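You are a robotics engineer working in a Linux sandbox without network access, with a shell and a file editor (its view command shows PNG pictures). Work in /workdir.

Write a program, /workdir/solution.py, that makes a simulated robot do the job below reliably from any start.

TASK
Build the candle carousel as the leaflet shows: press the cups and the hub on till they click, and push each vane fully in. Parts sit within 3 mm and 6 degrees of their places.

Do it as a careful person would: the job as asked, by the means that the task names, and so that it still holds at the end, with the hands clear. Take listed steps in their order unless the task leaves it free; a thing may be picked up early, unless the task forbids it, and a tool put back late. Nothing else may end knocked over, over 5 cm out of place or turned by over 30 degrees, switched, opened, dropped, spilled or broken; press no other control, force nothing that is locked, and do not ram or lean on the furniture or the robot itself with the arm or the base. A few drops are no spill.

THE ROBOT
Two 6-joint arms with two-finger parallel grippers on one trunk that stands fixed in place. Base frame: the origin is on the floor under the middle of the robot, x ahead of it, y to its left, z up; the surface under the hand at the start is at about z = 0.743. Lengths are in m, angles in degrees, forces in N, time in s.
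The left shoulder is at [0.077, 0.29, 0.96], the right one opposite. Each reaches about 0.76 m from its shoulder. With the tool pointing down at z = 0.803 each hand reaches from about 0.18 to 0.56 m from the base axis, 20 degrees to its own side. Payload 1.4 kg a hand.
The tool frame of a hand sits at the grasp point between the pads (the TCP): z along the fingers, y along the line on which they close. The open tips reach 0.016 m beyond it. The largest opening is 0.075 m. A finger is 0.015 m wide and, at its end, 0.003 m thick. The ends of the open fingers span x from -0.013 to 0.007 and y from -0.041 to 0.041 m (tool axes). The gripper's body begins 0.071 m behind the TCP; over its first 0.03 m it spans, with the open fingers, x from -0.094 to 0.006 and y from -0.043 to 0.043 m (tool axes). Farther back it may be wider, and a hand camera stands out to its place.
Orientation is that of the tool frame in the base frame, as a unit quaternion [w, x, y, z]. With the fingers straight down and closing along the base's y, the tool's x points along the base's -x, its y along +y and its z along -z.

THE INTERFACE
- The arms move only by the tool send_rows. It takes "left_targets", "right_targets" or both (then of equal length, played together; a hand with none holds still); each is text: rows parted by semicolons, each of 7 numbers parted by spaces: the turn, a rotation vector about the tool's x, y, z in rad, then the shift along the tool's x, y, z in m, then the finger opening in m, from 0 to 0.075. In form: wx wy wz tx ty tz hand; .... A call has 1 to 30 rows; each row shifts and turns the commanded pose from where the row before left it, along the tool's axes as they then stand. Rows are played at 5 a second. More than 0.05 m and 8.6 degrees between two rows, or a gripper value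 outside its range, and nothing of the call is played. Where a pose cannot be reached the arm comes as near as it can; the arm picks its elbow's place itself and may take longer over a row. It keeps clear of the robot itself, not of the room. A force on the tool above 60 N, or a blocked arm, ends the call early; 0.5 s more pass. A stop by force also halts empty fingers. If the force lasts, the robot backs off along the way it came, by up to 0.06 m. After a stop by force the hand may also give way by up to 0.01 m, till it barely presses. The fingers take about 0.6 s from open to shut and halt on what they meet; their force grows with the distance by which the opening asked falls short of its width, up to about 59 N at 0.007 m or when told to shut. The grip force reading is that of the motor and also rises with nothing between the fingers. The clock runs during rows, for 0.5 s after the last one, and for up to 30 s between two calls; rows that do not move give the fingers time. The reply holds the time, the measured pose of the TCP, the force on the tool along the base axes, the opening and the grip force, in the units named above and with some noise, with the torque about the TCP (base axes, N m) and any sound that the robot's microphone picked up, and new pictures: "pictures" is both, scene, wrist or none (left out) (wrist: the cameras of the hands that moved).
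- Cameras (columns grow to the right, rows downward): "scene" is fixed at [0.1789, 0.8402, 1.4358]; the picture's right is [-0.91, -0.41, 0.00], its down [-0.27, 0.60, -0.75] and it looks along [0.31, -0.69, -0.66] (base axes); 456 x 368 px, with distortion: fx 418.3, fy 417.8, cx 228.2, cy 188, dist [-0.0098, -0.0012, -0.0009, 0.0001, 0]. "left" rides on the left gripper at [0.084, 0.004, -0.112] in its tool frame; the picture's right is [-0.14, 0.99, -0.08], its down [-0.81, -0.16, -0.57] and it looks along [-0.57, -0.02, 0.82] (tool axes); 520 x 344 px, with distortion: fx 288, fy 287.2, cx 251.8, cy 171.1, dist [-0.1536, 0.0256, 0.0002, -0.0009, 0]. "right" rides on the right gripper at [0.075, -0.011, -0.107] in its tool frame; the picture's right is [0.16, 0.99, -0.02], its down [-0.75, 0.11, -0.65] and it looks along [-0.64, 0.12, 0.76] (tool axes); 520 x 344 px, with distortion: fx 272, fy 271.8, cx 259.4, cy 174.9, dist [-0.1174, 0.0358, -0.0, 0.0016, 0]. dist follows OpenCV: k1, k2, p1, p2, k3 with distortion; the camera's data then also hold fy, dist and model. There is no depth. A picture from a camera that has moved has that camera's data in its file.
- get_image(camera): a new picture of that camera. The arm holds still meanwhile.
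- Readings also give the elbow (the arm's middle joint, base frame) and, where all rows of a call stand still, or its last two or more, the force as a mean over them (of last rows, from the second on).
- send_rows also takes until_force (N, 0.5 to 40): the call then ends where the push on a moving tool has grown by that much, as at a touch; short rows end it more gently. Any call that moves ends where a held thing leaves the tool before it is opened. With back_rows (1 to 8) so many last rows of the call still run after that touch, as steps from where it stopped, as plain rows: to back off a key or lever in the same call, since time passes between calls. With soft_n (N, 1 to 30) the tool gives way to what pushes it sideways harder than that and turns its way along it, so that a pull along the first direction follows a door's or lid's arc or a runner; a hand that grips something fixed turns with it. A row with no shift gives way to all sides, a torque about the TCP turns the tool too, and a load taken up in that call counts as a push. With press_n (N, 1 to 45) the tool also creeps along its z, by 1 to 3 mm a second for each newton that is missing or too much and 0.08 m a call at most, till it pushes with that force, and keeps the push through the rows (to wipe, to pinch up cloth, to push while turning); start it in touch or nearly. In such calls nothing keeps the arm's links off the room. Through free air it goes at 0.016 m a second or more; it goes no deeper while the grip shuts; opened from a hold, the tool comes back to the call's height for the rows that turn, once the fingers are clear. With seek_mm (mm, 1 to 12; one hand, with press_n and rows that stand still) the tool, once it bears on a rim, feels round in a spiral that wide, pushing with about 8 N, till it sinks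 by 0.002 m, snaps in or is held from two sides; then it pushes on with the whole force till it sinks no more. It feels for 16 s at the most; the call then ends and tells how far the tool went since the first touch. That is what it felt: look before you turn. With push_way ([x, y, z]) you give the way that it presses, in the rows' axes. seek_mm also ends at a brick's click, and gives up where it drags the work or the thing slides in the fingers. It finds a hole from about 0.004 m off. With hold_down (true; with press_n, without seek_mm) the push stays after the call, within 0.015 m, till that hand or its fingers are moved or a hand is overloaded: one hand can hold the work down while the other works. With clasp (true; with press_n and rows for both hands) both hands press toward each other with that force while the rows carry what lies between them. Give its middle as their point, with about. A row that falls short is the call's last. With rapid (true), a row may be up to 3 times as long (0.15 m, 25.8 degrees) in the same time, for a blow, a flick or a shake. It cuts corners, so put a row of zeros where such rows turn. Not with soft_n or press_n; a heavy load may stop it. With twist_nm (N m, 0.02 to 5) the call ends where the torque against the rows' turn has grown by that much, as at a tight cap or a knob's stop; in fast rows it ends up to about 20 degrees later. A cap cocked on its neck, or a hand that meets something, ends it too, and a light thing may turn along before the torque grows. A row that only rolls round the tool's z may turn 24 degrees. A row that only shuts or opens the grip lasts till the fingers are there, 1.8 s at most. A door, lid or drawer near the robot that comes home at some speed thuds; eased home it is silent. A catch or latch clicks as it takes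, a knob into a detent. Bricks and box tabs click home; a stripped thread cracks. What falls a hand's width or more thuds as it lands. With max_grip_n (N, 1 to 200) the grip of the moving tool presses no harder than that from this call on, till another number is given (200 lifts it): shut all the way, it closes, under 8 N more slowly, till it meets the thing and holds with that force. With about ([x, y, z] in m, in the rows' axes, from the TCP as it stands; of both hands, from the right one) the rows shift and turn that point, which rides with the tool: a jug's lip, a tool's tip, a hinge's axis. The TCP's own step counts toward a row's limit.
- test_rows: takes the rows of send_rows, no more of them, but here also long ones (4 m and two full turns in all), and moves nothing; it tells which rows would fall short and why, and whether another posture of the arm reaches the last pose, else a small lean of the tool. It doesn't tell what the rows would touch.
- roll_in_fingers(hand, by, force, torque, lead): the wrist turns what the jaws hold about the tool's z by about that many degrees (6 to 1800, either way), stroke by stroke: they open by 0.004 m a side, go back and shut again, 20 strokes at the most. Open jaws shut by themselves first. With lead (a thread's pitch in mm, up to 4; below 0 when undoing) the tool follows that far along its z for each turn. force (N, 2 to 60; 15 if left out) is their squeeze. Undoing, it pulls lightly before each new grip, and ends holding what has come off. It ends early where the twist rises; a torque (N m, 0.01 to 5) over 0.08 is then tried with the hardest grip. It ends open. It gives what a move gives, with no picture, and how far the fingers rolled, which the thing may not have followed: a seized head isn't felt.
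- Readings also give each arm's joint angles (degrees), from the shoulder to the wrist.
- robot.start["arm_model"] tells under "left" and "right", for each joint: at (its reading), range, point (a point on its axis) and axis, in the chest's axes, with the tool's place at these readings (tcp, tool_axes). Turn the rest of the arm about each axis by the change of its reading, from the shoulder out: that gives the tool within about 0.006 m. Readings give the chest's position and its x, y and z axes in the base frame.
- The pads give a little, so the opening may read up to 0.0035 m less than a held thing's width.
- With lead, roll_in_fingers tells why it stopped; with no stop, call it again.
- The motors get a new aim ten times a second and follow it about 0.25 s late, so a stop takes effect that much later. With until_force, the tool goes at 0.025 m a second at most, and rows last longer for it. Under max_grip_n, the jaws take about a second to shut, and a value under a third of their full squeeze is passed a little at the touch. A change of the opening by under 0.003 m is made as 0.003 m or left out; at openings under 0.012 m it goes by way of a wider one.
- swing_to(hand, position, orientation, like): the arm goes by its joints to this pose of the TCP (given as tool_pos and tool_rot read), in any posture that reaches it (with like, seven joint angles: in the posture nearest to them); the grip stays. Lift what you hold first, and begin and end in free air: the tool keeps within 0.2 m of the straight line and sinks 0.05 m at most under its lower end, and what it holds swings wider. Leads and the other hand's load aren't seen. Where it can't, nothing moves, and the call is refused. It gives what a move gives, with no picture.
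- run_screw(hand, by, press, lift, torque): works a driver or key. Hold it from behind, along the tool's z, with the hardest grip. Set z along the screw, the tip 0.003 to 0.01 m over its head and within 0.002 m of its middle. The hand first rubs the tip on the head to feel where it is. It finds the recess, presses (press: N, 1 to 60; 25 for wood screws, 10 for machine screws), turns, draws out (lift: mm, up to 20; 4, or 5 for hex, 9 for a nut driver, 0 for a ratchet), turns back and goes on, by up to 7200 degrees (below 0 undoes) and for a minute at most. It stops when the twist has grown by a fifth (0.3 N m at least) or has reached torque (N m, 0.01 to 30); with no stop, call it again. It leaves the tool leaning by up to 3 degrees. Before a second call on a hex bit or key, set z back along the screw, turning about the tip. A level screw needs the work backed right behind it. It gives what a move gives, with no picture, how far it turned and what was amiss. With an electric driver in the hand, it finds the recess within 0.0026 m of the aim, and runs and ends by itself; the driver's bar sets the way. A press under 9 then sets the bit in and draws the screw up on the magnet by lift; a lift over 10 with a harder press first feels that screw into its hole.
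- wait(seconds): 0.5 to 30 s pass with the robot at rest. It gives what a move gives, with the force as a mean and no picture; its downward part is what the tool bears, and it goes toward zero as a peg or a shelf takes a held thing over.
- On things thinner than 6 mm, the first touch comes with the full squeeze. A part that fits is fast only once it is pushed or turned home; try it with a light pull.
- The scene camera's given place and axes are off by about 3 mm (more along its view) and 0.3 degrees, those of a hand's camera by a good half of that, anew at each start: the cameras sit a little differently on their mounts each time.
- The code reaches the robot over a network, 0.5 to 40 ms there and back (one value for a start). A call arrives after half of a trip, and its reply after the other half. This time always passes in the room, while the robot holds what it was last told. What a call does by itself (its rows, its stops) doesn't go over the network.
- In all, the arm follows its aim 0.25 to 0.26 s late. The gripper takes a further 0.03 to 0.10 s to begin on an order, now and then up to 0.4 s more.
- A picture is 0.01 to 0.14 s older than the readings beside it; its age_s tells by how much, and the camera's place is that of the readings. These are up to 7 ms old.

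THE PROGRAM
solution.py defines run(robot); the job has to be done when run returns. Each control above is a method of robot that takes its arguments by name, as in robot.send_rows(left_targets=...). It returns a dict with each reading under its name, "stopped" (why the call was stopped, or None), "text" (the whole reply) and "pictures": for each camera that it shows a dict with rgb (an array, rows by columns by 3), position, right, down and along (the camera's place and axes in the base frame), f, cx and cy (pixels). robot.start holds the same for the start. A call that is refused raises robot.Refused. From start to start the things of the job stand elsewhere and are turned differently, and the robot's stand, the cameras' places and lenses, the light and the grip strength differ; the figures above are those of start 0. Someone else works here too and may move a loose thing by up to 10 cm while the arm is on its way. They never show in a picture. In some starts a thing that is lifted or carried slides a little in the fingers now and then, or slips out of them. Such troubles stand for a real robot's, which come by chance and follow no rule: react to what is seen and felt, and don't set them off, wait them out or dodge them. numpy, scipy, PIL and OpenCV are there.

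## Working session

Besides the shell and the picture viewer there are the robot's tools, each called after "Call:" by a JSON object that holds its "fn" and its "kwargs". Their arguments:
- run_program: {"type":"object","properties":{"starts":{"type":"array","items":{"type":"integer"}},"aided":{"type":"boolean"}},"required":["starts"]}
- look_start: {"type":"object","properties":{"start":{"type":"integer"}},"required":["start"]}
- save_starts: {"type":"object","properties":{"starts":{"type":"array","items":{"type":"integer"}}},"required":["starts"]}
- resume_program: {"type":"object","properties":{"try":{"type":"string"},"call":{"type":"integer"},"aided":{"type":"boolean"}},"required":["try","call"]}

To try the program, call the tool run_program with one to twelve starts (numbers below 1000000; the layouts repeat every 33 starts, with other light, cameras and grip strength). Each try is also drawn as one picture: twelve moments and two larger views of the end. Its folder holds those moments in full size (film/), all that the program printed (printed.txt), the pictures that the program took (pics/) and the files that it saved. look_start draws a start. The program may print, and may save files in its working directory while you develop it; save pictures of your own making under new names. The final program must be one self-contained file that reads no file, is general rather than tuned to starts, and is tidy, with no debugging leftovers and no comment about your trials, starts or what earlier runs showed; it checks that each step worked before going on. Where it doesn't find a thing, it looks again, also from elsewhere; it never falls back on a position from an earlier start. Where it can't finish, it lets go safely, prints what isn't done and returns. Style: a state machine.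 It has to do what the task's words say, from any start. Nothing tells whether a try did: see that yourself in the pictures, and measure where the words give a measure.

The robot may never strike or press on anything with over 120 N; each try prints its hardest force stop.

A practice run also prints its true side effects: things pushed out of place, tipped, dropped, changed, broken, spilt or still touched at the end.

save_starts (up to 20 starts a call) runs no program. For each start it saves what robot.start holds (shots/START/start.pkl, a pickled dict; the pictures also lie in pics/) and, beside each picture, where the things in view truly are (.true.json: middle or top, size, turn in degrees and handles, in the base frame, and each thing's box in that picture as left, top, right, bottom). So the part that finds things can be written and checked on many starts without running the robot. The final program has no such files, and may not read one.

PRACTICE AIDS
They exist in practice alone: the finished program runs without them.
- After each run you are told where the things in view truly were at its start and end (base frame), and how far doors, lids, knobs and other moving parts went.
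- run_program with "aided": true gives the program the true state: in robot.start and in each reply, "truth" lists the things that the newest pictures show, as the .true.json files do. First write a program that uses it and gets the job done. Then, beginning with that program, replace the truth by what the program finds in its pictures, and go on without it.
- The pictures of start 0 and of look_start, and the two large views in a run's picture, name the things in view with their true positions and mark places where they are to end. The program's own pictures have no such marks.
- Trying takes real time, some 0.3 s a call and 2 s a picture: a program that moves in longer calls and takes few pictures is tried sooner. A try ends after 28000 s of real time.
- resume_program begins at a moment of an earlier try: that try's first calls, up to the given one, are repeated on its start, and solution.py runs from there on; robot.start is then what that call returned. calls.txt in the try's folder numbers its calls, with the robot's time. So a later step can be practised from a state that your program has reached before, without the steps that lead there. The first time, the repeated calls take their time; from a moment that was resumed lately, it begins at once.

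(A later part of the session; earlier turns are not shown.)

```bash
cd /workdir && cat src/d_arm.py; cat dev/hook.py
```

```text
# ---------------------------------------------------------------------------
# Driving the arms. Poses are true ones; only an arm's aim and read_tool are in the motors' terms.
# ---------------------------------------------------------------------------

STIFFNESS = np.array([80, 80, 80, 10, 10, 10])
FRICTION_LAG = np.array([0.15, 0.31, 0.16, 0.16, 0.19, 0.16]) * DEG
GIVE = 0.22 * MM
WIDE_OPEN = 0.075
PINCH = np.array([3, 0, 14]) * MM
HAND_PIECES = [Piece(corners / MM) for corners in (FINGER_TIP, FINGER_ROOT, PALM)]
FINGER_SKIN = np.r_[FINGER_TIP, HAND_PIECES[0].skin(5 * MM), HAND_PIECES[1].skin(9 * MM)]
LINK_BALLS = [(6, np.mgrid[-86:0:12, -36:37:12, -79:-78].reshape(3, -1).T * MM, 14),
              (6, np.linspace((-44, 0, -105), (-44, 0, -190), 6) * MM, 32), (6, [(-0.08, 0, -0.1)], 20),
              (3, np.linspace((74, 0, 45), (74, 0, 80), 3) * MM, 40), (3, np.linspace((0, 0, 0), (50, 0, 50), 3) * MM, 40),
              (2, np.linspace((0, 0, 45), (245, 0, 60), 9) * MM, 40)]


def hand_hides(tool, width, points, eye):
    points, eye = carry(inverse(tool), points), carry(inverse(tool), eye)
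    hidden = HAND_PIECES[2].hides(points, eye)
    for piece, way in itertools.product(HAND_PIECES[:2], (1, -1)):
        hidden |= piece.hides(points * (1, way, 1) - EY * width / 2, eye * (1, way, 1) - EY * width / 2)
    return hidden


def line(start, goal, step):
    count = int(max(length(goal[:3, 3] - start[:3, 3]), 0.15 * length(rotvec_of(goal @ inverse(start)))) / step) + 1
    return np.array([between(start, goal, k / count) for k in range(count + 1)])


def strokes(size, count, turning):
    """Shifts to and fro in the xy plane, which turn by an angle each row and grow to this size."""
    steps = np.arange(count)
    return ring(turning * steps, np.interp(steps, (0, count - 5, count - 1), (0.25, 1, 0)) * size * np.sin(0.8 * steps))


class Setback(Exception):
    """A step did not work; the scene has to be looked at anew."""


class Arm:
    def __init__(self, robot, side, arms):
        self.robot, self.side, self.arms = robot, side, arms
        self.calibration = Calibration(side)
        self.angles, self.play, self.trim = None, np.zeros(6), np.zeros(6)
        self._note(robot.start)
        self.aim, self.adrift, self.opening = self.read_tool, True, WIDE_OPEN
        self.held, self.hold, self.claims = None, None, []
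        self.sounds, self.pushing = "", 0.0
        picture = robot.start["pictures"][side]
        self.lens = carry(inverse(self.read_tool), picture["position"])

    @property
    def other(self):
        return next(arm for arm in self.arms if arm is not self)

    @property
    def tool(self):
        return self.calibration.correction(self.angles, self.play) @ self.read_tool

    @property
    def posture(self):
        return self.calibration.posture(self.tool)[0]

    def bearing(self, place):
        return heading(place - shoulder(self.side))

    def reaches(self, poses, margin=2 * DEG):
        return self.calibration.posture(np.asarray(poses))[1] > margin

    def balls(self, width):
        """Balls that cover the arm: the link, centre and radius of each."""
        camera = self.lens + (0.006, 0, -0.012)
        groups = [(6, (FINGER_SKIN + EY * width / 2) * (1, way, 1), 0.5) for way in (1, -1)]
        groups += [(6, [camera], 20), (6, np.linspace((-0.015, 0, -0.125), camera, 10), 12)] + LINK_BALLS
        return [np.concatenate(column) for column in zip(*[
            (np.full(len(centres), link), centres, np.full(len(centres), radius * MM)) for link, centres, radius in groups])]

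    def balls_at(self, posture):
        links, centres, radii = self.balls(self.width)
        frames = self.calibration.frames(posture)[links]
        return np.einsum("nij,nj->ni", frames[:, :3, :3], centres) + frames[:, :3, 3], radii

    def hides(self, points, eye):
        if length(carry(self.tool, self.lens) - eye) < 0.02:
            return np.zeros(len(points), bool)
        return hand_hides(self.tool, self.width, points, eye)

    def _note(self, reply):
        w, x, y, z = reply[self.side + "_tool_rot"]
        self.read_tool = pose(reply[self.side + "_tool_pos"], Rotation.from_quat([x, y, z, w]).as_rotvec())
        before, self.angles = self.angles, posture_for(self.side, self.read_tool)[0]
        if before is not None:
            self.play = np.clip(self.play + (self.angles - before) / (0.135 * DEG), -1, 1)
        self.width = reply[self.side + "_gripper_width"]
        self.force = np.array(reply.get(self.side + "_mean force", reply[self.side + "_contact_force"]))

    def _call(self, name, **arguments):
        try:
            reply = getattr(self.robot, name)(**arguments)
        except self.robot.Refused as refusal:
            self.adrift = self.other.adrift = True
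            raise Setback(f"{name} was refused: {refusal}") from refusal
        for arm in self.arms:
            arm._note(reply)
            if arm.held:
                arm.held.pose = arm.tool @ arm.hold
        self.sounds += " ".join(str(value) for key, value in reply.items() if key == "heard")
        return reply

    def relax(self):
        """Aim at the place where the tool is. This makes the aim known again after a stop, unless the robot refuses it."""
        self.aim = self.read_tool
        x, y, z, w = Rotation.from_matrix(self.aim[:3, :3]).as_quat()
        with contextlib.suppress(Setback):
            self._call("swing_to", hand=self.side, position=self.aim[:3, 3].tolist(), orientation=[w, x, y, z])
            self.adrift = False

    def _rows(self, postures):
        if self.adrift:
            self.relax()
        rows = []
        for goal in tool_at(self.side, postures):
            start, step = self.aim, inverse(self.aim) @ goal
            count = int(max(length(step[:3, 3]) / 0.048, length(rotvec_of(step)) / (8.3 * DEG))) + 1
            for k in range(count):
                step = inverse(self.aim) @ between(start, goal, (k + 1) / count)
                row = np.r_[rotvec_of(step), step[:3, 3], self.opening].round(4)
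                self.aim = self.aim @ pose(row[3:6], row[:3])
                rows.append(" ".join(f"{value:.4f}" for value in row))
        return rows

    def drive(self, *postures, **options):
        """Play a list of motor postures, one a row. A second list is played by the other arm meanwhile."""
        self.pushing = 0.0
        rows = {arm.side: arm._rows(each) for arm, each in zip((self, self.other), postures)}
        for first in range(0, len(rows[self.side]), 30):
            reply = self._call("send_rows", **{side + "_targets": "; ".join(rows[side][first:first + 30]) for side in rows}, **options)
            trouble = reply["stopped"] or next((key for key in reply if "out of reach" in key), None)
            if trouble:
                self.adrift = self.other.adrift = True
                raise Setback(trouble)

    def stay(self, rows, **options):
        if self.adrift:
            self.relax()
        self.drive([posture_for(self.side, self.aim)[0]] * rows, **options)

    def leads(self, postures, force=np.zeros(3)):
        """Motor postures for true ones; each joint is led by what its friction and a push with this force take."""
        ways = np.clip(np.diff(postures, axis=0, prepend=[self.posture]) / (0.18 * DEG), -1, 1)
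        motors = [self.calibration.motor_angles(posture, way) for posture, way in zip(postures, ways)]
        return motors + FRICTION_LAG * ways + self.trim + self.bend(postures, force)

    def follow(self, postures, force=np.zeros(3)):
        self.drive(self.leads(postures, force))

    def glide(self, goal, step=12 * MM):
        """Move the tool on a straight line."""
        self.follow(self.calibration.posture(line(self.tool, goal, step)[1:])[0])

    def settle(self, goal, within=1.0 * MM, tries=7):
        """Bring the fingertips, or the end of what they hold, to the goal more closely than friction lets one move do."""
        point = self.hold[:3, 3] if self.held else PINCH
        for attempt in range(tries):
            self.glide(goal)
            if length(carry(self.tool, point) - carry(goal, point)) < within + 0.15 * MM * attempt:
                return
            self.trim = np.clip(self.trim + 0.3 * (self.calibration.posture(goal)[0] - self.posture), -DEG, DEG)

    def bend(self, posture, force=-EZ):
        """How far beyond their places the joints must aim for the fingertips to push with this force."""
        frames = link_frames(self.side, posture)
        levers = (frames[..., 6:, :, :] @ pose(PINCH))[..., :3, 3] - frames[..., :6, :3, 3]
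        return np.cross(joint_axes(frames), levers) @ force / STIFFNESS

    def rub(self, at, force, shifts):
        """Keep up a light push while the tool is drawn aside by one shift a row."""
        self.follow(self.calibration.posture(pose(shifts) @ at)[0], force)

    def lasting_push(self, posture):
        """The force with which the arm can go on pushing down without counting as blocked."""
        ahead = inverse(tool_at(self.side, posture)) @ tool_at(self.side, posture + 35 * self.bend(posture))
        angle = Rotation.from_matrix(ahead[..., :3, :3]).magnitude()
        return 35 / np.maximum(length(ahead[..., :3, 3]) / 0.195, angle / (37 * DEG))

    def push(self, at, forces, rocking=0.0):
        """Push down with one force a row, while a torque of the given size circles to work the part in."""
        posture = self.calibration.posture(at)[0]
        torques = ring(0.8 * np.arange(len(forces)), rocking) @ joint_axes(link_frames(self.side, posture)).T
        self.drive(self.calibration.motor_angles(posture, self.play) + np.outer(forces, self.bend(posture)) + torques / STIFFNESS)
        self.pushing = forces[-1]

    def ease(self):
        """Take the load off the tool without moving it."""
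        for _ in range(2):
            self.drive([self.angles] * 2)

    def fingers(self, opening):
        self.opening = float(np.clip(opening, 0, WIDE_OPEN))
        self.stay(4)

    def shut(self, squeeze):
        self.opening = 0.0
        self.stay(8, max_grip_n=squeeze)

    def spread(self):
        """Empty fingers open wide with the next move, out of the camera's way."""
        self.opening = self.opening if self.held else WIDE_OPEN

    def look(self):
        self.stay(1)
        return View(self.robot.get_image(camera=self.side)["pictures"][self.side], self)


import pickle, time, sys, traceback
np.set_printoptions(precision=1, suppress=True, linewidth=200)
OUT = open('dev.txt', 'w'); VF = open('views.pkl', 'wb'); NOW = dict(t=0, calls=0, views=0)
def say(*a): _print(*a, file=OUT, flush=True)
_print = print
def print(*a): _print(*a); say('##', *a)
def snapshot(B): return [(p.kind, p.pose, p.scale, p.seat and (B.parts.index(p.seat.base), p.seat.base.seats.index(p.seat))) for p in B.parts]
def vanes(T):
    T = T.get('things') if isinstance(T, dict) else T
    if not T: return
    at = lambda t: np.array(t['centre']) * 1000
    c = [at(t) for t in T if 'hub' in t['name']] or [at(t) for t in T if 'spindle' in t['name']]; V = [at(t) - c[0] for t in T if c and 'vane' in t['name'] and at(t)[2] > 900 and length((at(t) - c[0])[:2]) < 85]
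    if len(V) >= 4:
        for _ in range(3):
            V = np.array(V); h = np.arctan2(V[:, 1], V[:, 0]); r = length(V[:, :2]); e = wrap(h - h[0], 60 * DEG)
            V = V - [*np.linalg.lstsq(np.c_[-np.sin(h), np.cos(h), r], e * r, rcond=None)[0][:2], 0]
        V = list(V)
    if V: say('      true vanes t%.0f' % NOW['t'], 'hub' * any('hub' in t['name'] for t in T), *['%.0f:%.1f' % (heading(v) / DEG, length(v[:2]) - 65.6 * NOW['B'].bench.scale) for v in sorted(V, key=heading)])
def look(self):
    self.stay(1); r = self.robot.get_image(camera=self.side); v = View(r['pictures'][self.side], self); v.truth = r.get('truth'); v.number = NOW['views']; NOW['views'] += 1; NOW['calls'] += 1
    d = {k: x for k, x in v.__dict__.items() if k not in ('colour', 'free', 'calibration', 'rgb')}; d['side'] = self.side; d['parts'] = snapshot(NOW['B'].bench)
    d['other'] = (self.other.tool, self.other.width); pickle.dump(d, VF); VF.flush(); return v
Arm.look = look
_call = Arm._call
def call(self, name, **a):
    r = _call(self, name, **a); NOW['t'] = r['time_s']; NOW['calls'] += 1
    odd = {k: v for k, v in r.items() if k not in self.robot.start and 'mean' not in k and 'allow' not in k and k not in ('truth', 'stops so far')}
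    if odd: say('   !!', r['time_s'], odd)
    return r
Arm._call = call
_fit = fit
def fit(doubts, views, *a, **k):
    who = sys._getframe(1).f_code.co_name; before = [p.pose for p in doubts]; s = _fit(doubts, views, *a, **k)
    if who in ('confirm', 'measure', 'sight', 'check_hold', 'sign_off') or (who == 'likeness' and s[0] < 0.36 and sys._getframe(3).f_code.co_name in ('confirm', 'look')) or (who == 'find_standing' and NOW['views'] > 28):
        say('      fit', who, [v.number for v in views], *['%s %.2f %s %s' % (p.kind, x, (p.pose - b)[:3, 3] * 1000, rotvec_of(p.pose @ inverse(b)) / DEG) for p, b, x in zip(doubts, before, s)])
    return s
_push = Arm.push
def push(self, at, forces, rocking=0.0):
    _push(self, at, forces, rocking); say('      push %.0f %.1f left %.1f' % (max(forces), rocking, NOW['B'].way_left() * 1000), self.force)
Arm.push = push
_follow_turn = follow_turn
def follow_turn(part, views, others):
    b = part.pose; _follow_turn(part, views, others)
    if part.seats: say('      turn', part.kind, '%.1f' % (rotvec_of(part.pose @ inverse(b))[2] / DEG))
def wrap_state(name):
    f = getattr(Builder, name)
    def g(self):
        NOW['B'] = self; B = self.bench
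        if name == 'choose':
            pickle.dump(dict(parts=snapshot(B), cals={a.side: a.calibration.values for a in B.arms}, site=self.planner.site, **{k: getattr(B, k) for k in ('clutter', 'table', 'scale', 'borders', 'rails')}), open('state_%d.pkl' % NOW['calls'], 'wb'))
        n = f(self); x = ''
        if name == 'choose' and n == self.prod: x = 'PRODS ' + ' '.join('+'.join('%s%.0f' % (p.arm.side[0], heading(p.vane.seat.outward) / DEG) for p in t) for t in self.job.goal)
        elif name == 'choose' and n == self.approach:
            j = self.job; T = j.part.pose @ j.grip.tool; G = j.goal.pose if j.manner == 'carry' else T if j.manner == 'prod' else j.goal[1] if j.manner == 'rake' else j.goal
            x = 'JOB %s %s %s %s -> %s%s pitch %.0f cost %.1f' % (j.manner, j.arm.side, j.part.kind, j.part.place * 1000, G[:3, 3] * 1000, ' turn %.0f' % (rotvec_of(G @ inverse(j.part.pose))[2] / DEG) if j.manner == 'slide' else '', np.arccos(np.clip(-T[2, 2], -1, 1)) / DEG, j.grip.cost)
        elif name == 'grasp': x = 'width %.1f of %.1f' % (self.arm.width * 1000, self.job.grip.width * 1000)
        elif name == 'approach': x = 'miss %s' % ((inverse(self.part.pose @ self.job.grip.tool) @ self.arm.tool)[:3, 3] * 1000)
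        elif name == 'audit': x = str(np.array([p.seat.way_left(p) for p in B.all('vane') if p.seat]) * 1000) + str(np.array([heading(p.seat.outward) for p in B.all('vane') if p.seat]) / DEG)
        elif name in ('search', 'survey'): x = 'parts %d' % len(B.parts)
        elif name == 'carry': D = self.arm.hold @ self.job.grip.tool; x = 'hold %s %s' % ((carry(D, PINCH) - PINCH) * 1000, rotvec_of(D) / DEG)
        elif name in ('sight', 'align', 'insert', 'press', 'slide_in', 'lower'): x = rel(self)
        say(('' if name == 'choose' else '  ') + name, 't%.0f c%d' % (NOW['t'], NOW['calls']), x); return n
    g.__name__ = name; setattr(Builder, name, g)
def rel(b):
    S = b.seat.pose @ b.spin; D = inverse(S) @ b.part.pose; R = np.eye(3) if b.part.kind == 'vane' else S[:3, :3]
    return 'rel %s %s' % (R @ D[:3, 3] * 1000, R @ rotvec_of(D) / DEG)
_measure = Builder.measure
def measure(self, *a): s = _measure(self, *a); say('    seen', rel(self)); return s
Builder.measure = measure
_sway, _rub = Builder.sway, Builder.rub
def sway(self): r = rel(self); s = _sway(self); say('    sway %.1f' % (s * 1000), r); return s
def rub(self): r = rel(self); _rub(self); say('    rub', r, rel(self))
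Builder.sway, Builder.rub = sway, rub
_audit = Builder.audit
def audit(self):
    if 'truth' in self.bench.arms[0].robot.start: say('   scene'); vanes(self.bench.arms[0].robot.get_image(camera='scene').get('truth')); NOW['calls'] += 1
    return _audit(self)
Builder.audit = audit
for name in 'survey search choose approach grasp slide lift carry set_down sight align insert press slide_in lower sign_off back_out release review inspect recover finish audit rake prod regrip'.split():
    if hasattr(Builder, name): wrap_state(name)
def resume(robot, path):
    S = pickle.load(open('/workdir/runs/' + path, 'rb')); robot.start['pictures'] = {s: robot.get_image(camera=s)['pictures'][s] for s in SIDES}; b = NOW['B'] = Builder(robot); B = b.bench
    for A in B.arms: A.calibration.adopt(S['cals'][A.side]); A.opening = min(A.width, WIDE_OPEN)
    B.parts = [Part(*p[:3]) for p in S['parts']]; b.planner.site = S['site']; b.tours = 1; B.foot = B.all('foot')[0]; B.unseen_height = 0.0
    for p, q in zip(B.parts, S['parts']):
        if q[3]: p.seat = B.parts[q[3][0]].seats[q[3][1]]; p.seat.part = p
    for k in ('clutter', 'table', 'scale', 'borders', 'rails'): setattr(B, k, S[k])
    survey = b.survey
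    def first(): b.survey = survey; return b.choose
    b.survey = first; return b
```

```bash
cd /workdir && cat src/c_parts.py; cat dev/tt.py dev/tv.py dev/tv2.py dev/lib.py dev/show.py dev/ed.py
```

```text
# ---------------------------------------------------------------------------
# The kit's parts, each made of convex pieces, and how they are fitted to pictures.
# ---------------------------------------------------------------------------

def redness(colour):
    return (colour[..., 0] - colour[..., 1]) / (colour[..., 0] + colour[..., 1] + 10)


def greenness(colour):
    return -redness(colour)


def yellowness(colour):
    return (colour[..., 1] - colour[..., 2]) / (colour[..., 1] + colour[..., 2] + 10)


def lightness(colour):
    return 0.5 * np.log(colour.sum(-1) + 30)


def darkness(colour):
    return -lightness(colour)


class Piece:
    """A convex body or a flat face. Its cue is a measure of colour that is higher on it than beside it."""

    def __init__(self, corners, cue=None, weight=1.0, facing=None):
        self.corners, self.cue, self.weight, self.facing = np.array(corners, float) * MM, cue, weight, facing
        self.planes = np.unique(ConvexHull(self.corners).equations.round(6), axis=0) if facing is None else None

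    def hides(self, points, eye):
        start = points @ self.planes[:, :3].T + self.planes[:, 3] + 0.3 * MM
        rate = (eye - points) @ self.planes[:, :3].T + 1e-12
        cross = -start / rate
        return np.where(rate < 0, cross, 0).max(1) < np.where(rate > 0, cross, 1).min(1)

    def skin(self, step=2.5 * MM):
        low, high = self.corners.min(0), self.corners.max(0)
        axes = [np.linspace(a, b, int((b - a) / step) + 2) for a, b in zip(low, high)]
        grid = np.stack(np.meshgrid(*axes), -1).reshape(-1, 3)
        outside = grid @ self.planes[:, :3].T + self.planes[:, 3]
        gap, face = outside.max(1), outside.argmax(1)
        return (grid - gap[:, None] * self.planes[face, :3])[abs(gap) < step / 2]


def turned(*profile, at=(0, 0, 0)):
    """The corners of a round body, from its (radius, height) pairs in mm."""
    count = 4 * int(2.5 * np.sqrt(max(radius for radius, _ in profile)))
    return np.concatenate([ring(np.arange(count) * 2 * np.pi / count, radius, height) for radius, height in profile]) + at


def slab(outline, *heights):
    return [(x, y, z) for z in heights for x, y, *_ in outline]


STUDS = ring(np.arange(4) * 90 * DEG, 90, 18)
PEGS = ring(np.arange(3) * 120 * DEG, 43, 8)
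SLOT_SLANT = 35 * DEG
SLOTS = [turn(EZ, a) @ pose((36, 0, 14), EX * SLOT_SLANT) for a in np.arange(6) * 60 * DEG]
HEXAGON = ring((np.arange(6) + 0.5) * 60 * DEG, 41.57)
BLADE = [(x, y * way) for x, y in [(22, 8), (86, 22), (96, 19), (100, 11)] for way in (1, -1)]
TAB = [(x, y * way) for x, y in [(0, 6.5), (2, 8), (22, 8)] for way in (1, -1)]

SHAPES = {
    "foot": [Piece(turned((112, 0), (112, 14), (108.3, 18)), darkness, 0.6), Piece(turned((10.8, 18), (10.8, 23.6)), yellowness),
             Piece(turned((2.7, 23.6), (2.7, 73), (1.7, 74)))]
            + [Piece(turned((2.7, 0), (2.7, 6), (2.1, 7), at=stud), yellowness, 2.0) for stud in STUDS],
    "cup": [Piece(turned((11, 0), (11, 12)), yellowness, 0.7), Piece(turned((18, 12), (18, 13)), yellowness),
            Piece(turned((11.5, 13), (11.5, 28)), None, 0.7), Piece(turned((9.7, 28)), darkness, 0.7, EZ),
            Piece(turned((3.3, 0)), darkness, 3.0, -EZ)],
    "candle": [Piece(turned((8.2, 0), (9, 1), (9, 60), (4.3, 68.2)), redness)],
    "spindle": [Piece(turned((62, 0), (62, 8)), None, 0.5), Piece(turned((62, 8)), facing=EZ), Piece(turned((9, 8), (9, 188), (7.5, 190))),
                Piece(turned((3.9, 190), (3.9, 203), (2.8, 204.2)))]
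               + [Piece(turned((2.5, 0), (2.5, 7), (1.8, 8), at=peg), yellowness, 2.0) for peg in PEGS],
    "fir": [Piece(turned((9, 0), (9, 12.1)), None, 0.5), Piece(turned((14.5, 12.1), (14.5, 21.2), (8.8, 30.5)), greenness),
            Piece(turned((12.1, 30.5), (5.8, 43.6)), greenness), Piece(turned((8.5, 43.6), (0.9, 61.7)), greenness)],
    "hub": [Piece(slab(HEXAGON, 0, 28), None, 0.5), Piece(slab(HEXAGON, 28), facing=EZ),
            Piece(turned((11, 28), (11, 44), (8.9, 49.3), (3, 52.4)), redness)]
           + [Piece(carry(slot, slab([(0, -7.8), (0, 7.8)], -2.3, 2.3)), darkness, 2.0, slot[:3, 0]) for slot in SLOTS],
    "vane": [Piece(slab(outline, -2, 2), None, 0.5) for outline in (BLADE, TAB)]
            + [Piece(slab(outline, z), lightness, 1.0, EZ * np.sign(z)) for outline in (BLADE, TAB) for z in (-2, 2)],
}
SKINS = {kind: np.concatenate([p.skin() for p in pieces if p.planes is not None]) for kind, pieces in SHAPES.items()}

RESTING_TILTS = {"cup": (0, 60, 112, 180), "candle": (0, 90), "spindle": (0,), "fir": (0, 105), "hub": (0, 90), "vane": (0,)}


def resting_pose(kind, tilt, scale):
    """The pose of a part that lies tilted so, with its middle over the origin."""
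    skin = carry(turn(EY, tilt), SKINS[kind]) * scale
    return pose([*-skin.mean(0)[:2], -skin[:, 2].min()], EY * tilt)


Fitting = namedtuple("Fitting", "count base places outward depth clicks")
FITTINGS = {
    "cup": Fitting(4, "foot", pose(STUDS), EZ, 7, True),
    "candle": Fitting(4, "cup", [pose(14 * EZ)], EZ, 14, False),
    "spindle": Fitting(1, "foot", [pose(24 * EZ)], EZ, 50, False),
    "fir": Fitting(3, "spindle", pose(PEGS), EZ, 8, False),
    "hub": Fitting(1, "spindle", [pose(190 * EZ)], EZ, 14, True),
    "vane": Fitting(6, "hub", SLOTS @ pose(-20.4 * EX), EX, 20.4, False),
}


class Seat:
    """The place for a part on another one, or (with no base) on the table."""

    def __init__(self, kind, base, local):
        self.kind, self.base, self.local, self.part = kind, base, local, None

    @property
    def pose(self):
        return self.base.pose @ nudged(self.local, self.local[:3, 3] * (self.base.scale * MM - 1)) if self.base else self.local

    @property
    def outward(self):
        return self.pose[:3, :3] @ FITTINGS[self.kind].outward if self.base else EZ

    @property
    def depth(self):
        return FITTINGS[self.kind].depth * self.base.scale * MM if self.base else 0.0

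    @property
    def mouth(self):
        return self.pose[:3, 3] + self.outward * self.depth

    def way_left(self, part):
        return (part.place - self.pose[:3, 3]) @ self.outward

    @property
    def axes(self):
        """Two directions across the mouth and the one out of it, as rows."""
        across = unit(np.cross(self.outward, self.pose[:3, 1]))
        return np.array([across, np.cross(self.outward, across), self.outward])

    @property
    def entrance(self):
        """Points that have to be seen to bring a part in."""
        return self.mouth + ring(range(6), 7 * MM, 4 * MM) @ self.axes


class Part:
    def __init__(self, kind, at, scale):
        self.kind, self._pose, self.scale = kind, at, scale
        self.seat, self.missed, self.shifts = None, 0, 0
        self.seats = [Seat(name, self, local) for name, fitting in FITTINGS.items() if fitting.base == kind for local in fitting.places]

    @property
    def pose(self):
        return self._pose

    @pose.setter
    def pose(self, at):
        for rider in self.riders():
            rider.pose = at @ inverse(self._pose) @ rider.pose
        self._pose = at

    def riders(self):
        return [seat.part for seat in self.seats if seat.part]

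    def family(self):
        return [self] + [member for rider in self.riders() for member in rider.family()]

    @property
    def place(self):
        return self.pose[:3, 3]

    @property
    def fallen(self):
        return bool(tilt_of(self.pose) > 20 * DEG)

    def point(self, local):
        """Where a point of the part's drawing (in metres) is."""
        return carry(self.pose, np.asarray(local) * self.scale)

    def middle(self):
        return self.point(SKINS[self.kind].mean(0))

    def skin(self):
        return self.point(SKINS[self.kind])

    def hides(self, points, eye):
        points, eye = (carry(inverse(self.pose), p) / self.scale for p in (points, eye))
        hidden, along = np.zeros(len(points), bool), unit(eye - points)
        for piece in SHAPES[self.kind]:
            centre = piece.corners.mean(0)
            near = length(np.cross(centre - points, along)) < length(piece.corners - centre).max()
            if piece.planes is not None and near.any():
                hidden[near] |= piece.hides(points[near], eye)
        return hidden


def outline_of(part, view, others=(), spacing=3.0):
    """The visible points of the part's outlines: places, pixels, outward normals and piece numbers."""
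    found = [(np.zeros((0, 3)), np.zeros((0, 3)), np.zeros(0, int))]
    for number, piece in enumerate(SHAPES[part.kind]):
        corners = part.point(piece.corners)
        local = (corners - view.eye) @ view.camera[:3, :3]
        away = piece.facing is not None and unit(view.eye - corners.mean(0)) @ part.pose[:3, :3] @ piece.facing < 0.15
        corners, local = corners[local[:, 2] > 0.02], local[local[:, 2] > 0.02]
        if away or not piece.weight or len(corners) < 3:
            continue
        flat = local[:, :2] / local[:, 2:] * view.focal
        loop = cv2.convexHull(flat.astype(np.float32), returnPoints=False).ravel()
        loop = np.r_[loop, loop[0]]
        run = np.r_[0, np.cumsum(np.minimum(length(np.diff(flat[loop], axis=0)), 400))]
        count = int(np.clip(run[-1] / spacing, 10, 150))
        marks = np.interp((np.arange(count) + 0.5) / count * run[-1], run, np.arange(len(loop)))
        edge = np.minimum(marks.astype(int), len(loop) - 2)
        along = corners[loop[edge + 1]] - corners[loop[edge]]
        found.append((corners[loop[edge]] + (marks - edge)[:, None] * along, unit(along), np.full(count, number)))
    points, along, numbers = (np.concatenate(column) for column in zip(*found))
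    pixels = view.project(points)
    seen = sample(view.free, pixels) > 4
    if part.kind == "vane":
        seen &= abs(carry(inverse(part.pose), points)[:, 0] / part.scale - BLADE[0][0] * MM) > 0.01 * MM
    for other in {part, *others}:
        seen[seen] = ~other.hides(points[seen], view.eye)
    normals = unit(view.project(points + along * 0.1 * MM) - pixels)[:, ::-1] * (1, -1)
    return points[seen], pixels[seen], normals[seen], numbers[seen]


def edge_profiles(part, view, pixels, normals, numbers, reach):
    """How much like the part's edge the picture is at each half pixel along each normal, from 0 to 1."""
    steps = np.arange(-2 * reach - 4, 2 * reach + 5) / 2
    line = pixels[:, None] + normals[:, None] * steps[:, None]
    aside = (normals[:, ::-1] * (0.6, -0.6))[:, None]
    one, two = sample(view.colour, line + aside), sample(view.colour, line - aside)
    colour = (one + two) / 2
    gain = colour / (colour.mean(1, keepdims=True) + 1)
    light = colour * gain / 2
    slope = length(light[:, 5:-3] - light[:, 3:-5]) - 0.5 * length((one - two) * gain)[:, 4:-4]
    slope = np.maximum(slope, 0) * (sample(view.free, line[:, 4:-4]) > 3)
    for number, piece in enumerate(SHAPES[part.kind]):
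        if piece.cue:
            cue = piece.cue(colour[numbers == number])
            slope[numbers == number] *= np.clip((cue[:, :-8] - cue[:, 8:]) / 0.08, 0.05, 1)
    return slope / (slope + 8)


def freedoms(shift, tilt=(0, 0, 0), growth=0.0, axes=np.eye(3)):
    """The ways in which a pose is in doubt (mm and degrees along the axes), as columns."""
    doubt = np.diag(np.r_[np.multiply(shift, MM), np.multiply(tilt, DEG), growth])
    doubt[:6] = np.kron(np.eye(2), axes) @ doubt[:6]
    return doubt[:, doubt.any(0)]


def best_shift(profiles, rates, weights, reach):
    """A search for the change of pose that brings most of an outline onto edges."""
    random = np.random.default_rng(0)
    centres, rows = np.zeros((1, rates.shape[1])), np.arange(len(profiles))
    for spread, blur in ((1.3, 3.0), (0.5, 2.0), (0.2, 1.5), (0.08, 1.0)):
        soft = np.pad(ndimage.gaussian_filter1d(profiles, blur, axis=1) - profiles.mean(1, keepdims=True), ((0, 0), (1, 1)))
        tries = np.r_[centres, centres[random.integers(len(centres), size=400)] + spread * random.standard_normal((400, rates.shape[1]))]
        index = np.clip(np.round(2 * (tries @ rates.T + reach)).astype(int) + 1, 0, soft.shape[1] - 1)
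        merit = soft[rows, index] @ weights / weights.sum() - 0.002 * (tries ** 2).sum(1)
        centres = tries[np.argsort(-merit)[:8]]
    return centres[0]


def fit(doubts, views, others=(), slack=0.7 * MM):
    """Move the parts, each within its freedoms, till their outlines lie on the pictures' edges.

    Each camera may be off by slack. For each part, gives the share of its outline that found an edge.
    """
    if not views:
        return [0.0] * len(doubts)
    parts, starts = list(doubts), np.cumsum([0] + [ways.shape[1] for ways in doubts.values()])
    state = np.zeros(starts[-1] + 6 * len(views))
    origins = [(part.pose, part.scale, part.middle()) for part in parts]
    cameras, views = [view.camera for view in views], [copy.copy(view) for view in views]
    for stage in range(3):
        rates, lines, weights, owners = [], [], [], []
        for (i, part), (j, view) in itertools.product(enumerate(parts), enumerate(views)):
            points, pixels, normals, numbers = outline_of(part, view, [*parts, *others])
            pull = ((view.project(points[:, None] + np.eye(3) * 1e-5) - pixels[:, None]) * normals[:, None]).sum(2) / 1e-5
            rate = np.zeros((len(points), len(state)))
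            twist = np.c_[pull, np.cross(points - part.middle(), pull), ((points - part.place) * pull).sum(1)]
            rate[:, starts[i]:starts[i + 1]] = twist @ doubts[part]
            rate[:, starts[-1] + 6 * j:starts[-1] + 6 * j + 6] = -slack * np.c_[pull, 3 * np.cross(points - view.eye, pull)]
            rates.append(rate)
            lines.append((part, view, pixels, normals, numbers))
            weights.append(np.array([piece.weight for piece in SHAPES[part.kind]])[numbers])
            owners.append(np.full(len(points), i))
        rates, weights, owners = (np.concatenate(column) for column in (rates, weights, owners))
        if len(rates) < 8:
            return [0.0] * len(parts)
        reach = 4 if stage else int(np.clip(3 * np.percentile(length(rates), 90), 4, 45))
        profiles = np.concatenate([edge_profiles(*line, reach) for line in lines])
        steps, rows, change = np.arange(-2 * reach, 2 * reach + 1) / 2, np.arange(len(rates)), np.zeros(len(state))
        for i in range(len(parts) if stage == 0 else 0):
            mine = np.flatnonzero(owners == i)
            mine, columns = mine[::len(mine) // 700 + 1], slice(starts[i], starts[i + 1])
            if len(mine) >= 8:
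                change[columns] = best_shift(profiles[mine], rates[mine, columns], weights[mine], reach)
        peaks = profiles * (profiles >= ndimage.maximum_filter1d(profiles, 3, axis=1))
        for width in ((2.5, 2.0, 1.5), (2.0, 1.5, 1.2), (1.2, 1.0))[stage]:
            now = rates @ change
            best = (peaks ** 2 * np.exp(-0.5 * ((steps - now[:, None]) / width) ** 2))[:, 1:-1].argmax(1) + 1
            before, here, after = (profiles[rows, best + k] for k in (-1, 0, 1))
            edge = steps[best] + np.clip(0.25 * (after - before) / np.maximum(2 * here - before - after, 1e-6), -0.25, 0.25)
            match = np.clip(2.5 * peaks[rows, best] - 0.3, 0, 1) / (1 + ((edge - now) / width) ** 4)
            firm = rates.T * (2 * weights * match)
            change = np.linalg.solve(firm @ rates + np.eye(len(state)), firm @ edge - state)
        state += change
        for i, (part, (first, scale, middle)) in enumerate(zip(parts, origins)):
            twist = doubts[part] @ state[starts[i]:starts[i + 1]]
            part.pose, part.scale = pose(middle + twist[:3], twist[3:6]) @ pose(-middle) @ first, scale * (1 + twist[6])
        for view, camera, twist in zip(views, cameras, slack * state[starts[-1]:].reshape(-1, 6)):
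            view.camera = nudged(camera, twist[:3], 3 * twist[3:])
    return [(weights * match)[owners == i].sum() / (weights[owners == i].sum() + 5) for i in range(len(parts))]
from lib import *
import re
def tv(R,i):
    k=R.S['scale']; c=None; best=[]
    for j in range(i-20,i+1):
        T=R.meta[j]['truth']; T=T.get('things') if isinstance(T,dict) else T
        for t in T or []:
            if 'spindle' in t['name']: c=np.array(t['centre'])*1000
        V=[np.array(t['centre'])*1000 for t in T if 'vane' in t['name'] and t['centre'][2]>0.9]
        if j>=i-1 and len(V)>=len(best): best=V
    return ' '.join('%.0f:%.1f'%(heading(v)/DEG,length(v[:2])-65.6*k) for v in sorted([v-c for v in best],key=heading))
for run in sys.argv[1:]:
    R=Run(run); L=open(R.dir+'/dev.txt').read().split('\nchoose '); print(run,'k %.3f'%R.S['scale'])
    for b in L:
        m=re.match(r't\d+ c(\d+) JOB slide (\w+) hub.*turn (\S+) pitch (\S+)',b); v=re.findall(r'fit confirm \[(\d+), (\d+)\]',b)
        if m and len(v)>1: print('  ',m.group(1),m.group(2)[0],m.group(3),'p'+m.group(4),re.search(r'width (\S+ of \S+)',b).group(1),'|',tv(R,int(v[0][1])),'->',tv(R,int(v[1][1])),'THUD'*('thud' in b))
from lib import *
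# tv.py RUN a b : true radial places of the fitted vanes at each view
R=Run(sys.argv[1]); k=R.S['scale']; c=None
for i in range(int(sys.argv[2])-30,int(sys.argv[3])):
    T=R.meta[i]['truth']; T=T.get('things') if isinstance(T,dict) else T
    for t in T or []:
        if 'foot' in t['name']: c=np.array(t['centre'])*1000
    if i<int(sys.argv[2]) or not T: continue
    h=[np.array(t['centre'])*1000 for t in T if 'hub' in t['name']]
    V=[np.array(t['centre'])*1000-(h[0] if h else c) for t in T if 'vane' in t['name'] and t['centre'][2]>0.9]
    print(i,R.meta[i]['side'][0],'hub %s'%(h[0]-c)[:2] if h else '',*['%.0f:%.1f'%(heading(v)/DEG,length(v[:2])-65.6*k) for v in sorted(V,key=heading)])
from lib import *
R=Run(sys.argv[1])
for i in range(int(sys.argv[2]),int(sys.argv[3]),int(sys.argv[4]) if len(sys.argv)>4 else 1):
    T=R.meta[i]['truth']; T=T.get('things') if isinstance(T,dict) else T
    print(i,*['%s %s %s %s;'%(t['name'][-4:],(np.array(t['centre'])*1000).round(1),(np.array(t['size'])*1000).round(0),{k:v for k,v in t.items() if 'tilt' in k or 'turn' in k or 'yaw' in k}) for t in T if t['centre'][2]>0.86])
print(T[0])
import glob, pickle, sys, time, json
for f in sorted(glob.glob('/workdir/src/*.py')): exec(compile(open(f).read(), f, 'exec'))
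from mont import mont
np.set_printoptions(precision=2, suppress=True, linewidth=200)
class FakeArm: pass
def read_tool(r, side):
    q = r[side + '_tool_rot']; return pose(r[side + '_tool_pos'], Rotation.from_quat(q[1:] + q[:1]).as_rotvec())
def old_views(run, cals, tags=('cal',)):
    V = []; prev = {s: np.zeros(6) for s in SIDES}
    for tag, side, cp, cR, r in pickle.load(open(f'/workdir/runs/{run}/log.pkl', 'rb')):
        if side is None or side + '_tool_pos' not in r: continue
        a = FakeArm(); a.read_tool = read_tool(r, side); a.angles = posture_for(side, a.read_tool)[0]; a.play = np.clip((a.angles - prev[side]) / 0.005, -1, 1); prev[side] = a.angles
        if tag in tags and r['pictures']:
            a.width = r[side + '_gripper_width']; a.calibration = cals[side]
            v = View(r['pictures'][side], a); v.truth = r.get('truth'); v.side = side; V.append(v)
    return V
def truth(s): return json.load(open(f'/workdir/shots/{s}/pics/000_scene.true.json'))['things']
def plane_image(v, origin, right, up, x0, x1, y0, y1, res, grid=None):
    X, Y = np.meshgrid(np.arange(x0, x1, res), np.arange(y1, y0, -res))
    uv = v.project(origin + X[..., None] * right + Y[..., None] * up).astype(np.float32)
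    im = cv2.remap(v.rgb, uv, None, cv2.INTER_CUBIC)[..., ::-1].copy()
    if grid:
        for x in np.arange(np.ceil(x0 / grid), x1 / grid):
            for y in np.arange(np.ceil(y0 / grid), y1 / grid):
                cv2.circle(im, (int(round((x * grid - x0) / res)), int(round((y1 - y * grid) / res))), 2 if x == 0 or y == 0 else 1, (255, 255, 0) if (x % 2 == 0 and y % 2 == 0) else (255, 0, 0), -1)
    return im
def overlay(v, parts, others=(), crop=None, zoom=3, size=None):
    im = cv2.resize(v.rgb[..., ::-1], None, fx=zoom, fy=zoom, interpolation=cv2.INTER_CUBIC); allp = []
    for p in parts:
        px = outline_of(p, v, [*parts, *others])[1]; allp.append(px)
        for q in (px + 0.5) * zoom - 0.5: cv2.circle(im, tuple(np.round(q * 16).astype(int)), 14, (255, 255, 0), -1, cv2.LINE_AA, 4)
    if crop and len(allp[0]):
        a = np.maximum(allp[0].min(0) - crop, 0).astype(int) * zoom; b = (allp[0].max(0) + crop).astype(int) * zoom; im = im[a[1]:b[1], a[0]:b[0]]
    if size: s = min(size[0] / im.shape[1], size[1] / im.shape[0]); im = cv2.resize(im, None, fx=s, fy=s, interpolation=cv2.INTER_AREA if s < 1 else cv2.INTER_CUBIC)
    return im[::-1, ::-1].copy()
def load_cals(s):
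    cal = pickle.load(open('/workdir/tmp/cal2.pkl', 'rb')); cals = {k: Calibration(k) for k in SIDES}
    for k in SIDES: cals[k].adopt(cal[s][k])
    return cals
def load(run):
    D = pickle.load(open(f'/workdir/runs/{run}/dev.pkl', 'rb')); cals = {k: Calibration(k) for k in SIDES}
    for k in SIDES: cals[k].adopt(D['cals'][k])
    class Lazy(dict):
        def __len__(s): return len(D['views'])
        def __missing__(s, i):
            v = View.__new__(View); v.__dict__.update(D['views'][i]); v.calibration = cals[v.side]
            v.colour = np.sqrt(cv2.GaussianBlur(v.rgb.astype(np.float32) ** 2, (0, 0), 0.7)); v.locate(); v.free = v._beside_hand(); s[i] = v; return v
    D['calibrations'] = cals
    return Lazy(), D
class FakeRobot:
    class Refused(Exception): pass
    def __init__(self, s):
        self.start = pickle.load(open(f'/workdir/shots/{s}/start.pkl', 'rb')); self.T = {k: read_tool(self.start, k) for k in SIDES}; self.w = {k: .075 for k in SIDES}; self.rows = 0
    def reply(self):
        r = dict(self.start)
        for k, T in self.T.items():
            x, y, z, w = Rotation.from_matrix(T[:3, :3]).as_quat(); r[k + '_tool_pos'] = list(T[:3, 3]); r[k + '_tool_rot'] = [w, x, y, z]; r[k + '_gripper_width'] = self.w[k]
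        return r
    def swing_to(self, **k): return self.reply()
    def send_rows(self, **a):
        for k in SIDES:
            for row in a.get(k + '_targets', '').split(';'):
                if row: v = np.array(row.split(), float); self.T[k] = self.T[k] @ pose(v[3:6], v[:3]); self.w[k] = v[6]; self.rows += 1
        return self.reply()
def fake_bench(s):
    S = pickle.load(open(f'/workdir/tmp/scene{s}.pkl', 'rb')); B = Bench(FakeRobot(s))
    for A in B.arms: A.calibration.adopt(S['cals'][A.side])
    B.parts = [Part(*p) for p in S['parts']]; B.foot = B.parts[0]; B.unseen_height = 0; B.table = B.parts[0].place[2]; B.scale = B.parts[0].scale
    for A in B.arms: B.rest(A)
    return B
def scene(run):
    s = int(run.split('start')[1]); V, D = load(run); S = pickle.load(open(f'/workdir/tmp/scene{s}.pkl', 'rb'))
    for k in SIDES: D['calibrations'][k].adopt(S['cals'][k])
    return [V[i] for i in range(min(len(V), 28))], [Part(*p) for p in S['parts']], S
class Run:
    """Views of a run made with dev/hook.py: R[i] is a View with .parts as believed before it was taken."""
    def __init__(s, run):
        s.dir = f'/workdir/runs/{run}'; s.meta = []; f = open(s.dir + '/views.pkl', 'rb')
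        while True:
            try: s.meta.append(pickle.load(f))
            except EOFError: break
        s.files = sorted((f for f in glob.glob(s.dir + '/pics/*.png') if 'scene' not in f), key=lambda p: int(p.split('/')[-1].split('_')[0]))
        st = sorted(glob.glob(s.dir + '/state_*.pkl'), key=lambda p: int(p.split('_')[-1][:-4])); s.S = pickle.load(open(st[0], 'rb')) if st else None
        s.cals = {k: Calibration(k) for k in SIDES}
        if st:
            for k in SIDES: s.cals[k].adopt(s.S['cals'][k])
        s.cache = {}
    def __len__(s): return len(s.meta)
    def __getitem__(s, i):
        if isinstance(i, slice): return [s[k] for k in range(*i.indices(len(s)))]
        if i not in s.cache:
            v = View.__new__(View); v.__dict__.update(s.meta[i]); v.calibration = s.cals[v.side]
            v.rgb = cv2.imdecode(v.png, 1) if hasattr(v, 'png') else cv2.imread(s.files[i + len(s.files) - len(s.meta)])[..., ::-1].copy()
            v.colour = np.sqrt(cv2.GaussianBlur(v.rgb.astype(np.float32) ** 2, (0, 0), 0.7))
            if i < 28: v.locate()
            v.free = v._beside_hand(); s.cache[i] = v
        return s.cache[i]
    def parts(s, i): return parts_of(s.meta[i]['parts'])
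def parts_of(snap):
    P = [Part(*p[:3]) for p in snap]
    for p, q in zip(P, snap):
        if q[3]: p.seat = P[q[3][0]].seats[q[3][1]]; p.seat.part = p
    return P
class OtherHand:
    def __init__(s, views): s.views = views
    def hides(s, points, eye):
        v = min(s.views, key=lambda v: length(v.eye - eye)); return hand_hides(*v.other, points, eye)
def crop(v, P, half, parts=(), others=(), size=380, camera=None):
    if camera is not None: v = copy.copy(v); v.camera = camera
    c = v.project(P); h = half * MM / length(v.eye - P) * v.focal[0]; z = size / 2 / h
    im = cv2.warpAffine(v.rgb[..., ::-1], np.array([[z, 0, size / 2 - z * c[0]], [0, z, size / 2 - z * c[1]]]), (size, size), flags=cv2.INTER_CUBIC)
    for p in parts:
        for q in (outline_of(p, v, [*parts, *others], 2)[1] - c) * z + size / 2: cv2.circle(im, tuple(np.round(q * 16).astype(int)), 14, (255, 255, 0), -1, cv2.LINE_AA, 4)
    return im[::-1, ::-1].copy()
def fit_views(*a, **k):
    """fit, also giving the views with their adjusted cameras"""
    made = []; old = copy.copy
    def spy(x): y = old(x); made.append(y); return y
    copy.copy = spy
    try: return fit(*a, **k), made
    finally: copy.copy = old
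from lib import *
# show.py RUN out cols zoom [o] i j k ...   (o: overlay the parts as believed at the next view)
R=Run(sys.argv[1]); a=sys.argv[5:]; o=a[0]=='o'; ids=[int(x) for x in a[o:]]; z=float(sys.argv[4])
ims=[cv2.resize(overlay(R[i],R.parts(min(i+1,len(R)-1)),zoom=2),None,fx=z/2,fy=z/2,interpolation=cv2.INTER_AREA) if o else cv2.resize(R[i].rgb[::-1,::-1,::-1].copy(),None,fx=z,fy=z,interpolation=cv2.INTER_CUBIC) for i in ids]
mont(ims,sys.argv[2],int(sys.argv[3]),1,['%d %s'%(i,R[i].side) for i in ids])
def sub(f,a,b):
    f='/workdir/src/'+[n for n in __import__('os').listdir('/workdir/src') if n.startswith(f+'_')][0]
    s=open(f).read(); assert s.count(a)==1,(f,a,s.count(a)); open(f,'w').write(s.replace(a,b))
def cut(f,a,b,new):
    """replace from the start of a up to (not including) b; b=None: to the end"""
    f='/workdir/src/'+[n for n in __import__('os').listdir('/workdir/src') if n.startswith(f+'_')][0]
    s=open(f).read(); assert s.count(a)==1,(f,a,s.count(a)); i=s.index(a); j=len(s) if b is None else s.index(b,i+1); open(f,'w').write(s[:i]+new+s[j:])
```

```bash
cd /workdir && cat runs/054_start118/printed.txt | uniq -c | head -80; grep -n "^choose\|##\|!!\|true vanes" runs/054_start118/dev.txt | cut -c1-170 | head -120
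```

```text
      4 A cup is fitted.
      4 A candle is fitted.
      1 A spindle is fitted.
      3 A fir is fitted.
      1 A hub is fitted.
      6 A vane is fitted.
      1 Setback in 'sign_off': a fir is not where it was
      4 The fir did not go home; trying again.
     12 Setback in 'carry': no place for the fir
      1 Not done: 1 x fir not fitted.
2:choose t103 c88 JOB slide right foot [428.6 -55.1 744.6] -> [ 410.  -110.   744.6] turn 21 pitch 29 cost 0.0
13:choose t153 c112 JOB carry right cup [ 320.8 -223.4  744. ] -> [ 383.2 -183.1  760.1] pitch 21 cost 0.1
54:   !! 228.2 {'heard': 'snap'}
60:## A cup is fitted.
62:choose t235 c175 JOB carry right cup [ 364.6 -276.8  744. ] -> [324.1 -78.7 761.9] pitch 21 cost 0.1
98:   !! 302.0 {'heard': 'snap'}
105:## A cup is fitted.
107:choose t310 c234 JOB carry right cup [ 380.3 -425.9  744. ] -> [ 487.9 -124.9  759.3] pitch 21 cost 0.1
143:   !! 375.7 {'heard': 'snap'}
150:## A cup is fitted.
152:choose t384 c294 JOB carry right cup [ 309.5 -355.3  743.7] -> [430.2 -19.5 763. ] pitch 13 cost 0.2
187:   !! 449.6 {'heard': 'snap'}
193:## A cup is fitted.
195:choose t456 c353 JOB carry right candle [292.7  80.5 742.9] -> [ 383.1 -183.7  772.2] pitch 29 cost 0.0
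226:## A candle is fitted.
228:choose t520 c405 JOB carry left candle [389.7 455.  741.9] -> [430.  -19.7 774.3] pitch 29 cost 0.0
258:## A candle is fitted.
260:choose t575 c453 JOB carry right candle [ 283.  -107.3  743.6] -> [324.5 -78.3 773.9] pitch 21 cost 0.1
290:## A candle is fitted.
292:choose t628 c503 JOB carry right candle [ 269.7 -392.5  743.8] -> [ 488.6 -125.1  772.6] pitch 29 cost 0.2
322:## A candle is fitted.
324:choose t682 c551 JOB carry right spindle [ 582.2 -282.9  744.4] -> [ 406.5 -101.6  765.7] pitch 29 cost 0.0
356:## A spindle is fitted.
358:choose t750 c614 JOB carry left fir [336.7 229.7 744. ] -> [400.9 -63.2 774.9] pitch 45 cost 0.6
390:## A fir is fitted.
392:choose t822 c665 JOB carry right fir [ 432.7 -241.6  745.3] -> [ 377.8 -129.2  773.5] pitch 45 cost 0.2
424:## A fir is fitted.
426:choose t896 c715 JOB slide left spindle [ 407.6 -100.9  764.9] -> [ 407.6 -100.9  764.9] turn -30 pitch 28 cost 0.0
437:choose t938 c736 JOB carry right fir [261.5 350.8 744.4] -> [ 436.1 -130.1  773.5] pitch 52 cost 0.2
468:## A fir is fitted.
470:choose t1009 c788 JOB carry right hub [314.3 146.1 744.3] -> [ 407.  -103.9  946.2] pitch 21 cost 0.1
510:   !! 1088.2 {'heard': 'snap'}
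516:## A hub is fitted.
518:choose t1095 c854 JOB carry left vane [502.7 225.8 756.9] -> [ 390.8 -100.2  960.6] pitch 8 cost 1.3
551:## A vane is fitted.
554:      true vanes t1158  178:0.9
557:choose t1187 c928 JOB carry right vane [441.4 223.5 755.9] -> [ 399.2 -114.6  961.2] pitch 32 cost 1.9
593:## A vane is fitted.
596:      true vanes t1258  -123:0.8 176:1.0
599:choose t1287 c1007 JOB rake left vane [564.3 228.1 757.2] -> [444.7 225.5 757.2] pitch 20 cost 0.3
608:choose t1331 c1029 JOB slide right hub [ 407.6 -102.7  947.4] -> [ 407.6 -102.7  947.4] turn 15 pitch 29 cost 0.0
619:choose t1361 c1050 JOB carry left vane [440.6 224.  755.8] -> [397.8 -90.8 961.8] pitch 16 cost 1.1
655:## A vane is fitted.
658:      true vanes t1427  -170:0.8 -110:3.6 131:1.0
661:choose t1454 c1126 JOB slide right hub [ 408.1 -102.   947.3] -> [ 408.1 -102.   947.3] turn 75 pitch 29 cost 0.0
672:choose t1492 c1148 JOB carry left vane [559.4 350.3 756.8] -> [394.9 -93.4 962.2] pitch 8 cost 0.9
708:## A vane is fitted.
711:      true vanes t1560  -153:1.2 -93:1.5 -33:6.5 147:0.7
714:choose t1587 c1226 JOB slide right hub [ 408.1 -101.6  947.3] -> [ 408.1 -101.6  947.3] turn 45 pitch 29 cost 0.0
725:choose t1617 c1243 JOB carry left vane [497.6 347.9 756.8] -> [398.  -90.9 962. ] pitch 24 cost 1.2
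758:## A vane is fitted.
761:      true vanes t1682  -170:3.0 -110:1.0 -50:1.3 10:6.9 130:1.4
764:choose t1710 c1318 JOB slide right hub [ 408.1 -101.6  947.2] -> [ 408.1 -101.6  947.2] turn -90 pitch 29 cost 0.0
775:choose t1748 c1336 PRODS r-77
778:      true vanes t1757  -137:1.5 -77:1.3 43:0.8 103:3.9 163:1.8
781:choose t1786 c1355 JOB slide right hub [ 408.1 -102.4  947.5] -> [ 408.1 -102.4  947.5] turn -67 pitch 29 cost 0.0
792:choose t1819 c1374 JOB carry left vane [436.1 345.7 756.4] -> [325.9 187.4 746.5] pitch 24 cost 1.3
812:choose t1868 c1405 JOB carry right vane [327.4 187.3 744.5] -> [ 409.3 -117.7  961.9] pitch 8 cost -0.1
845:## A vane is fitted.
848:      true vanes t1936  -142:3.7 -83:0.5 -22:1.4 37:5.3 97:1.2 157:2.1
851:choose t1966 c1481 PRODS l98+r-82 l158+r-22 l38+r-142
854:      true vanes t2035  -146:1.1 -86:1.4 -26:0.7 34:1.3 94:1.6 154:1.6
866:## Setback in 'sign_off': a fir is not where it was
869:choose t2175 c1570 JOB carry right fir [614.1 -63.7 761.7] -> [299.1  71.2 763.2] pitch 32 cost 3.7
891:choose t2245 c1598 JOB carry left fir [303.6  81.7 762.7] -> [299.1  71.2 763.2] pitch 37 cost 1.1
911:choose t2322 c1628 JOB carry left fir [300.2  72.5 762.3] -> [428.7 -65.7 775.6] pitch 50 cost 2.4
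939:## The fir did not go home; trying again.
959:## The fir did not go home; trying again.
979:## The fir did not go home; trying again.
981:   !! 2614.2 {'heard': 'pop'}
998:## The fir did not go home; trying again.
1004:## Setback in 'carry': no place for the fir
1010:## Setback in 'carry': no place for the fir
1016:## Setback in 'carry': no place for the fir
1022:## Setback in 'carry': no place for the fir
1028:## Setback in 'carry': no place for the fir
1034:## Setback in 'carry': no place for the fir
1040:## Setback in 'carry': no place for the fir
1046:## Setback in 'carry': no place for the fir
1052:## Setback in 'carry': no place for the fir
1058:## Setback in 'carry': no place for the fir
1064:## Setback in 'carry': no place for the fir
1070:## Setback in 'carry': no place for the fir
1072:## Not done: 1 x fir not fitted.
```

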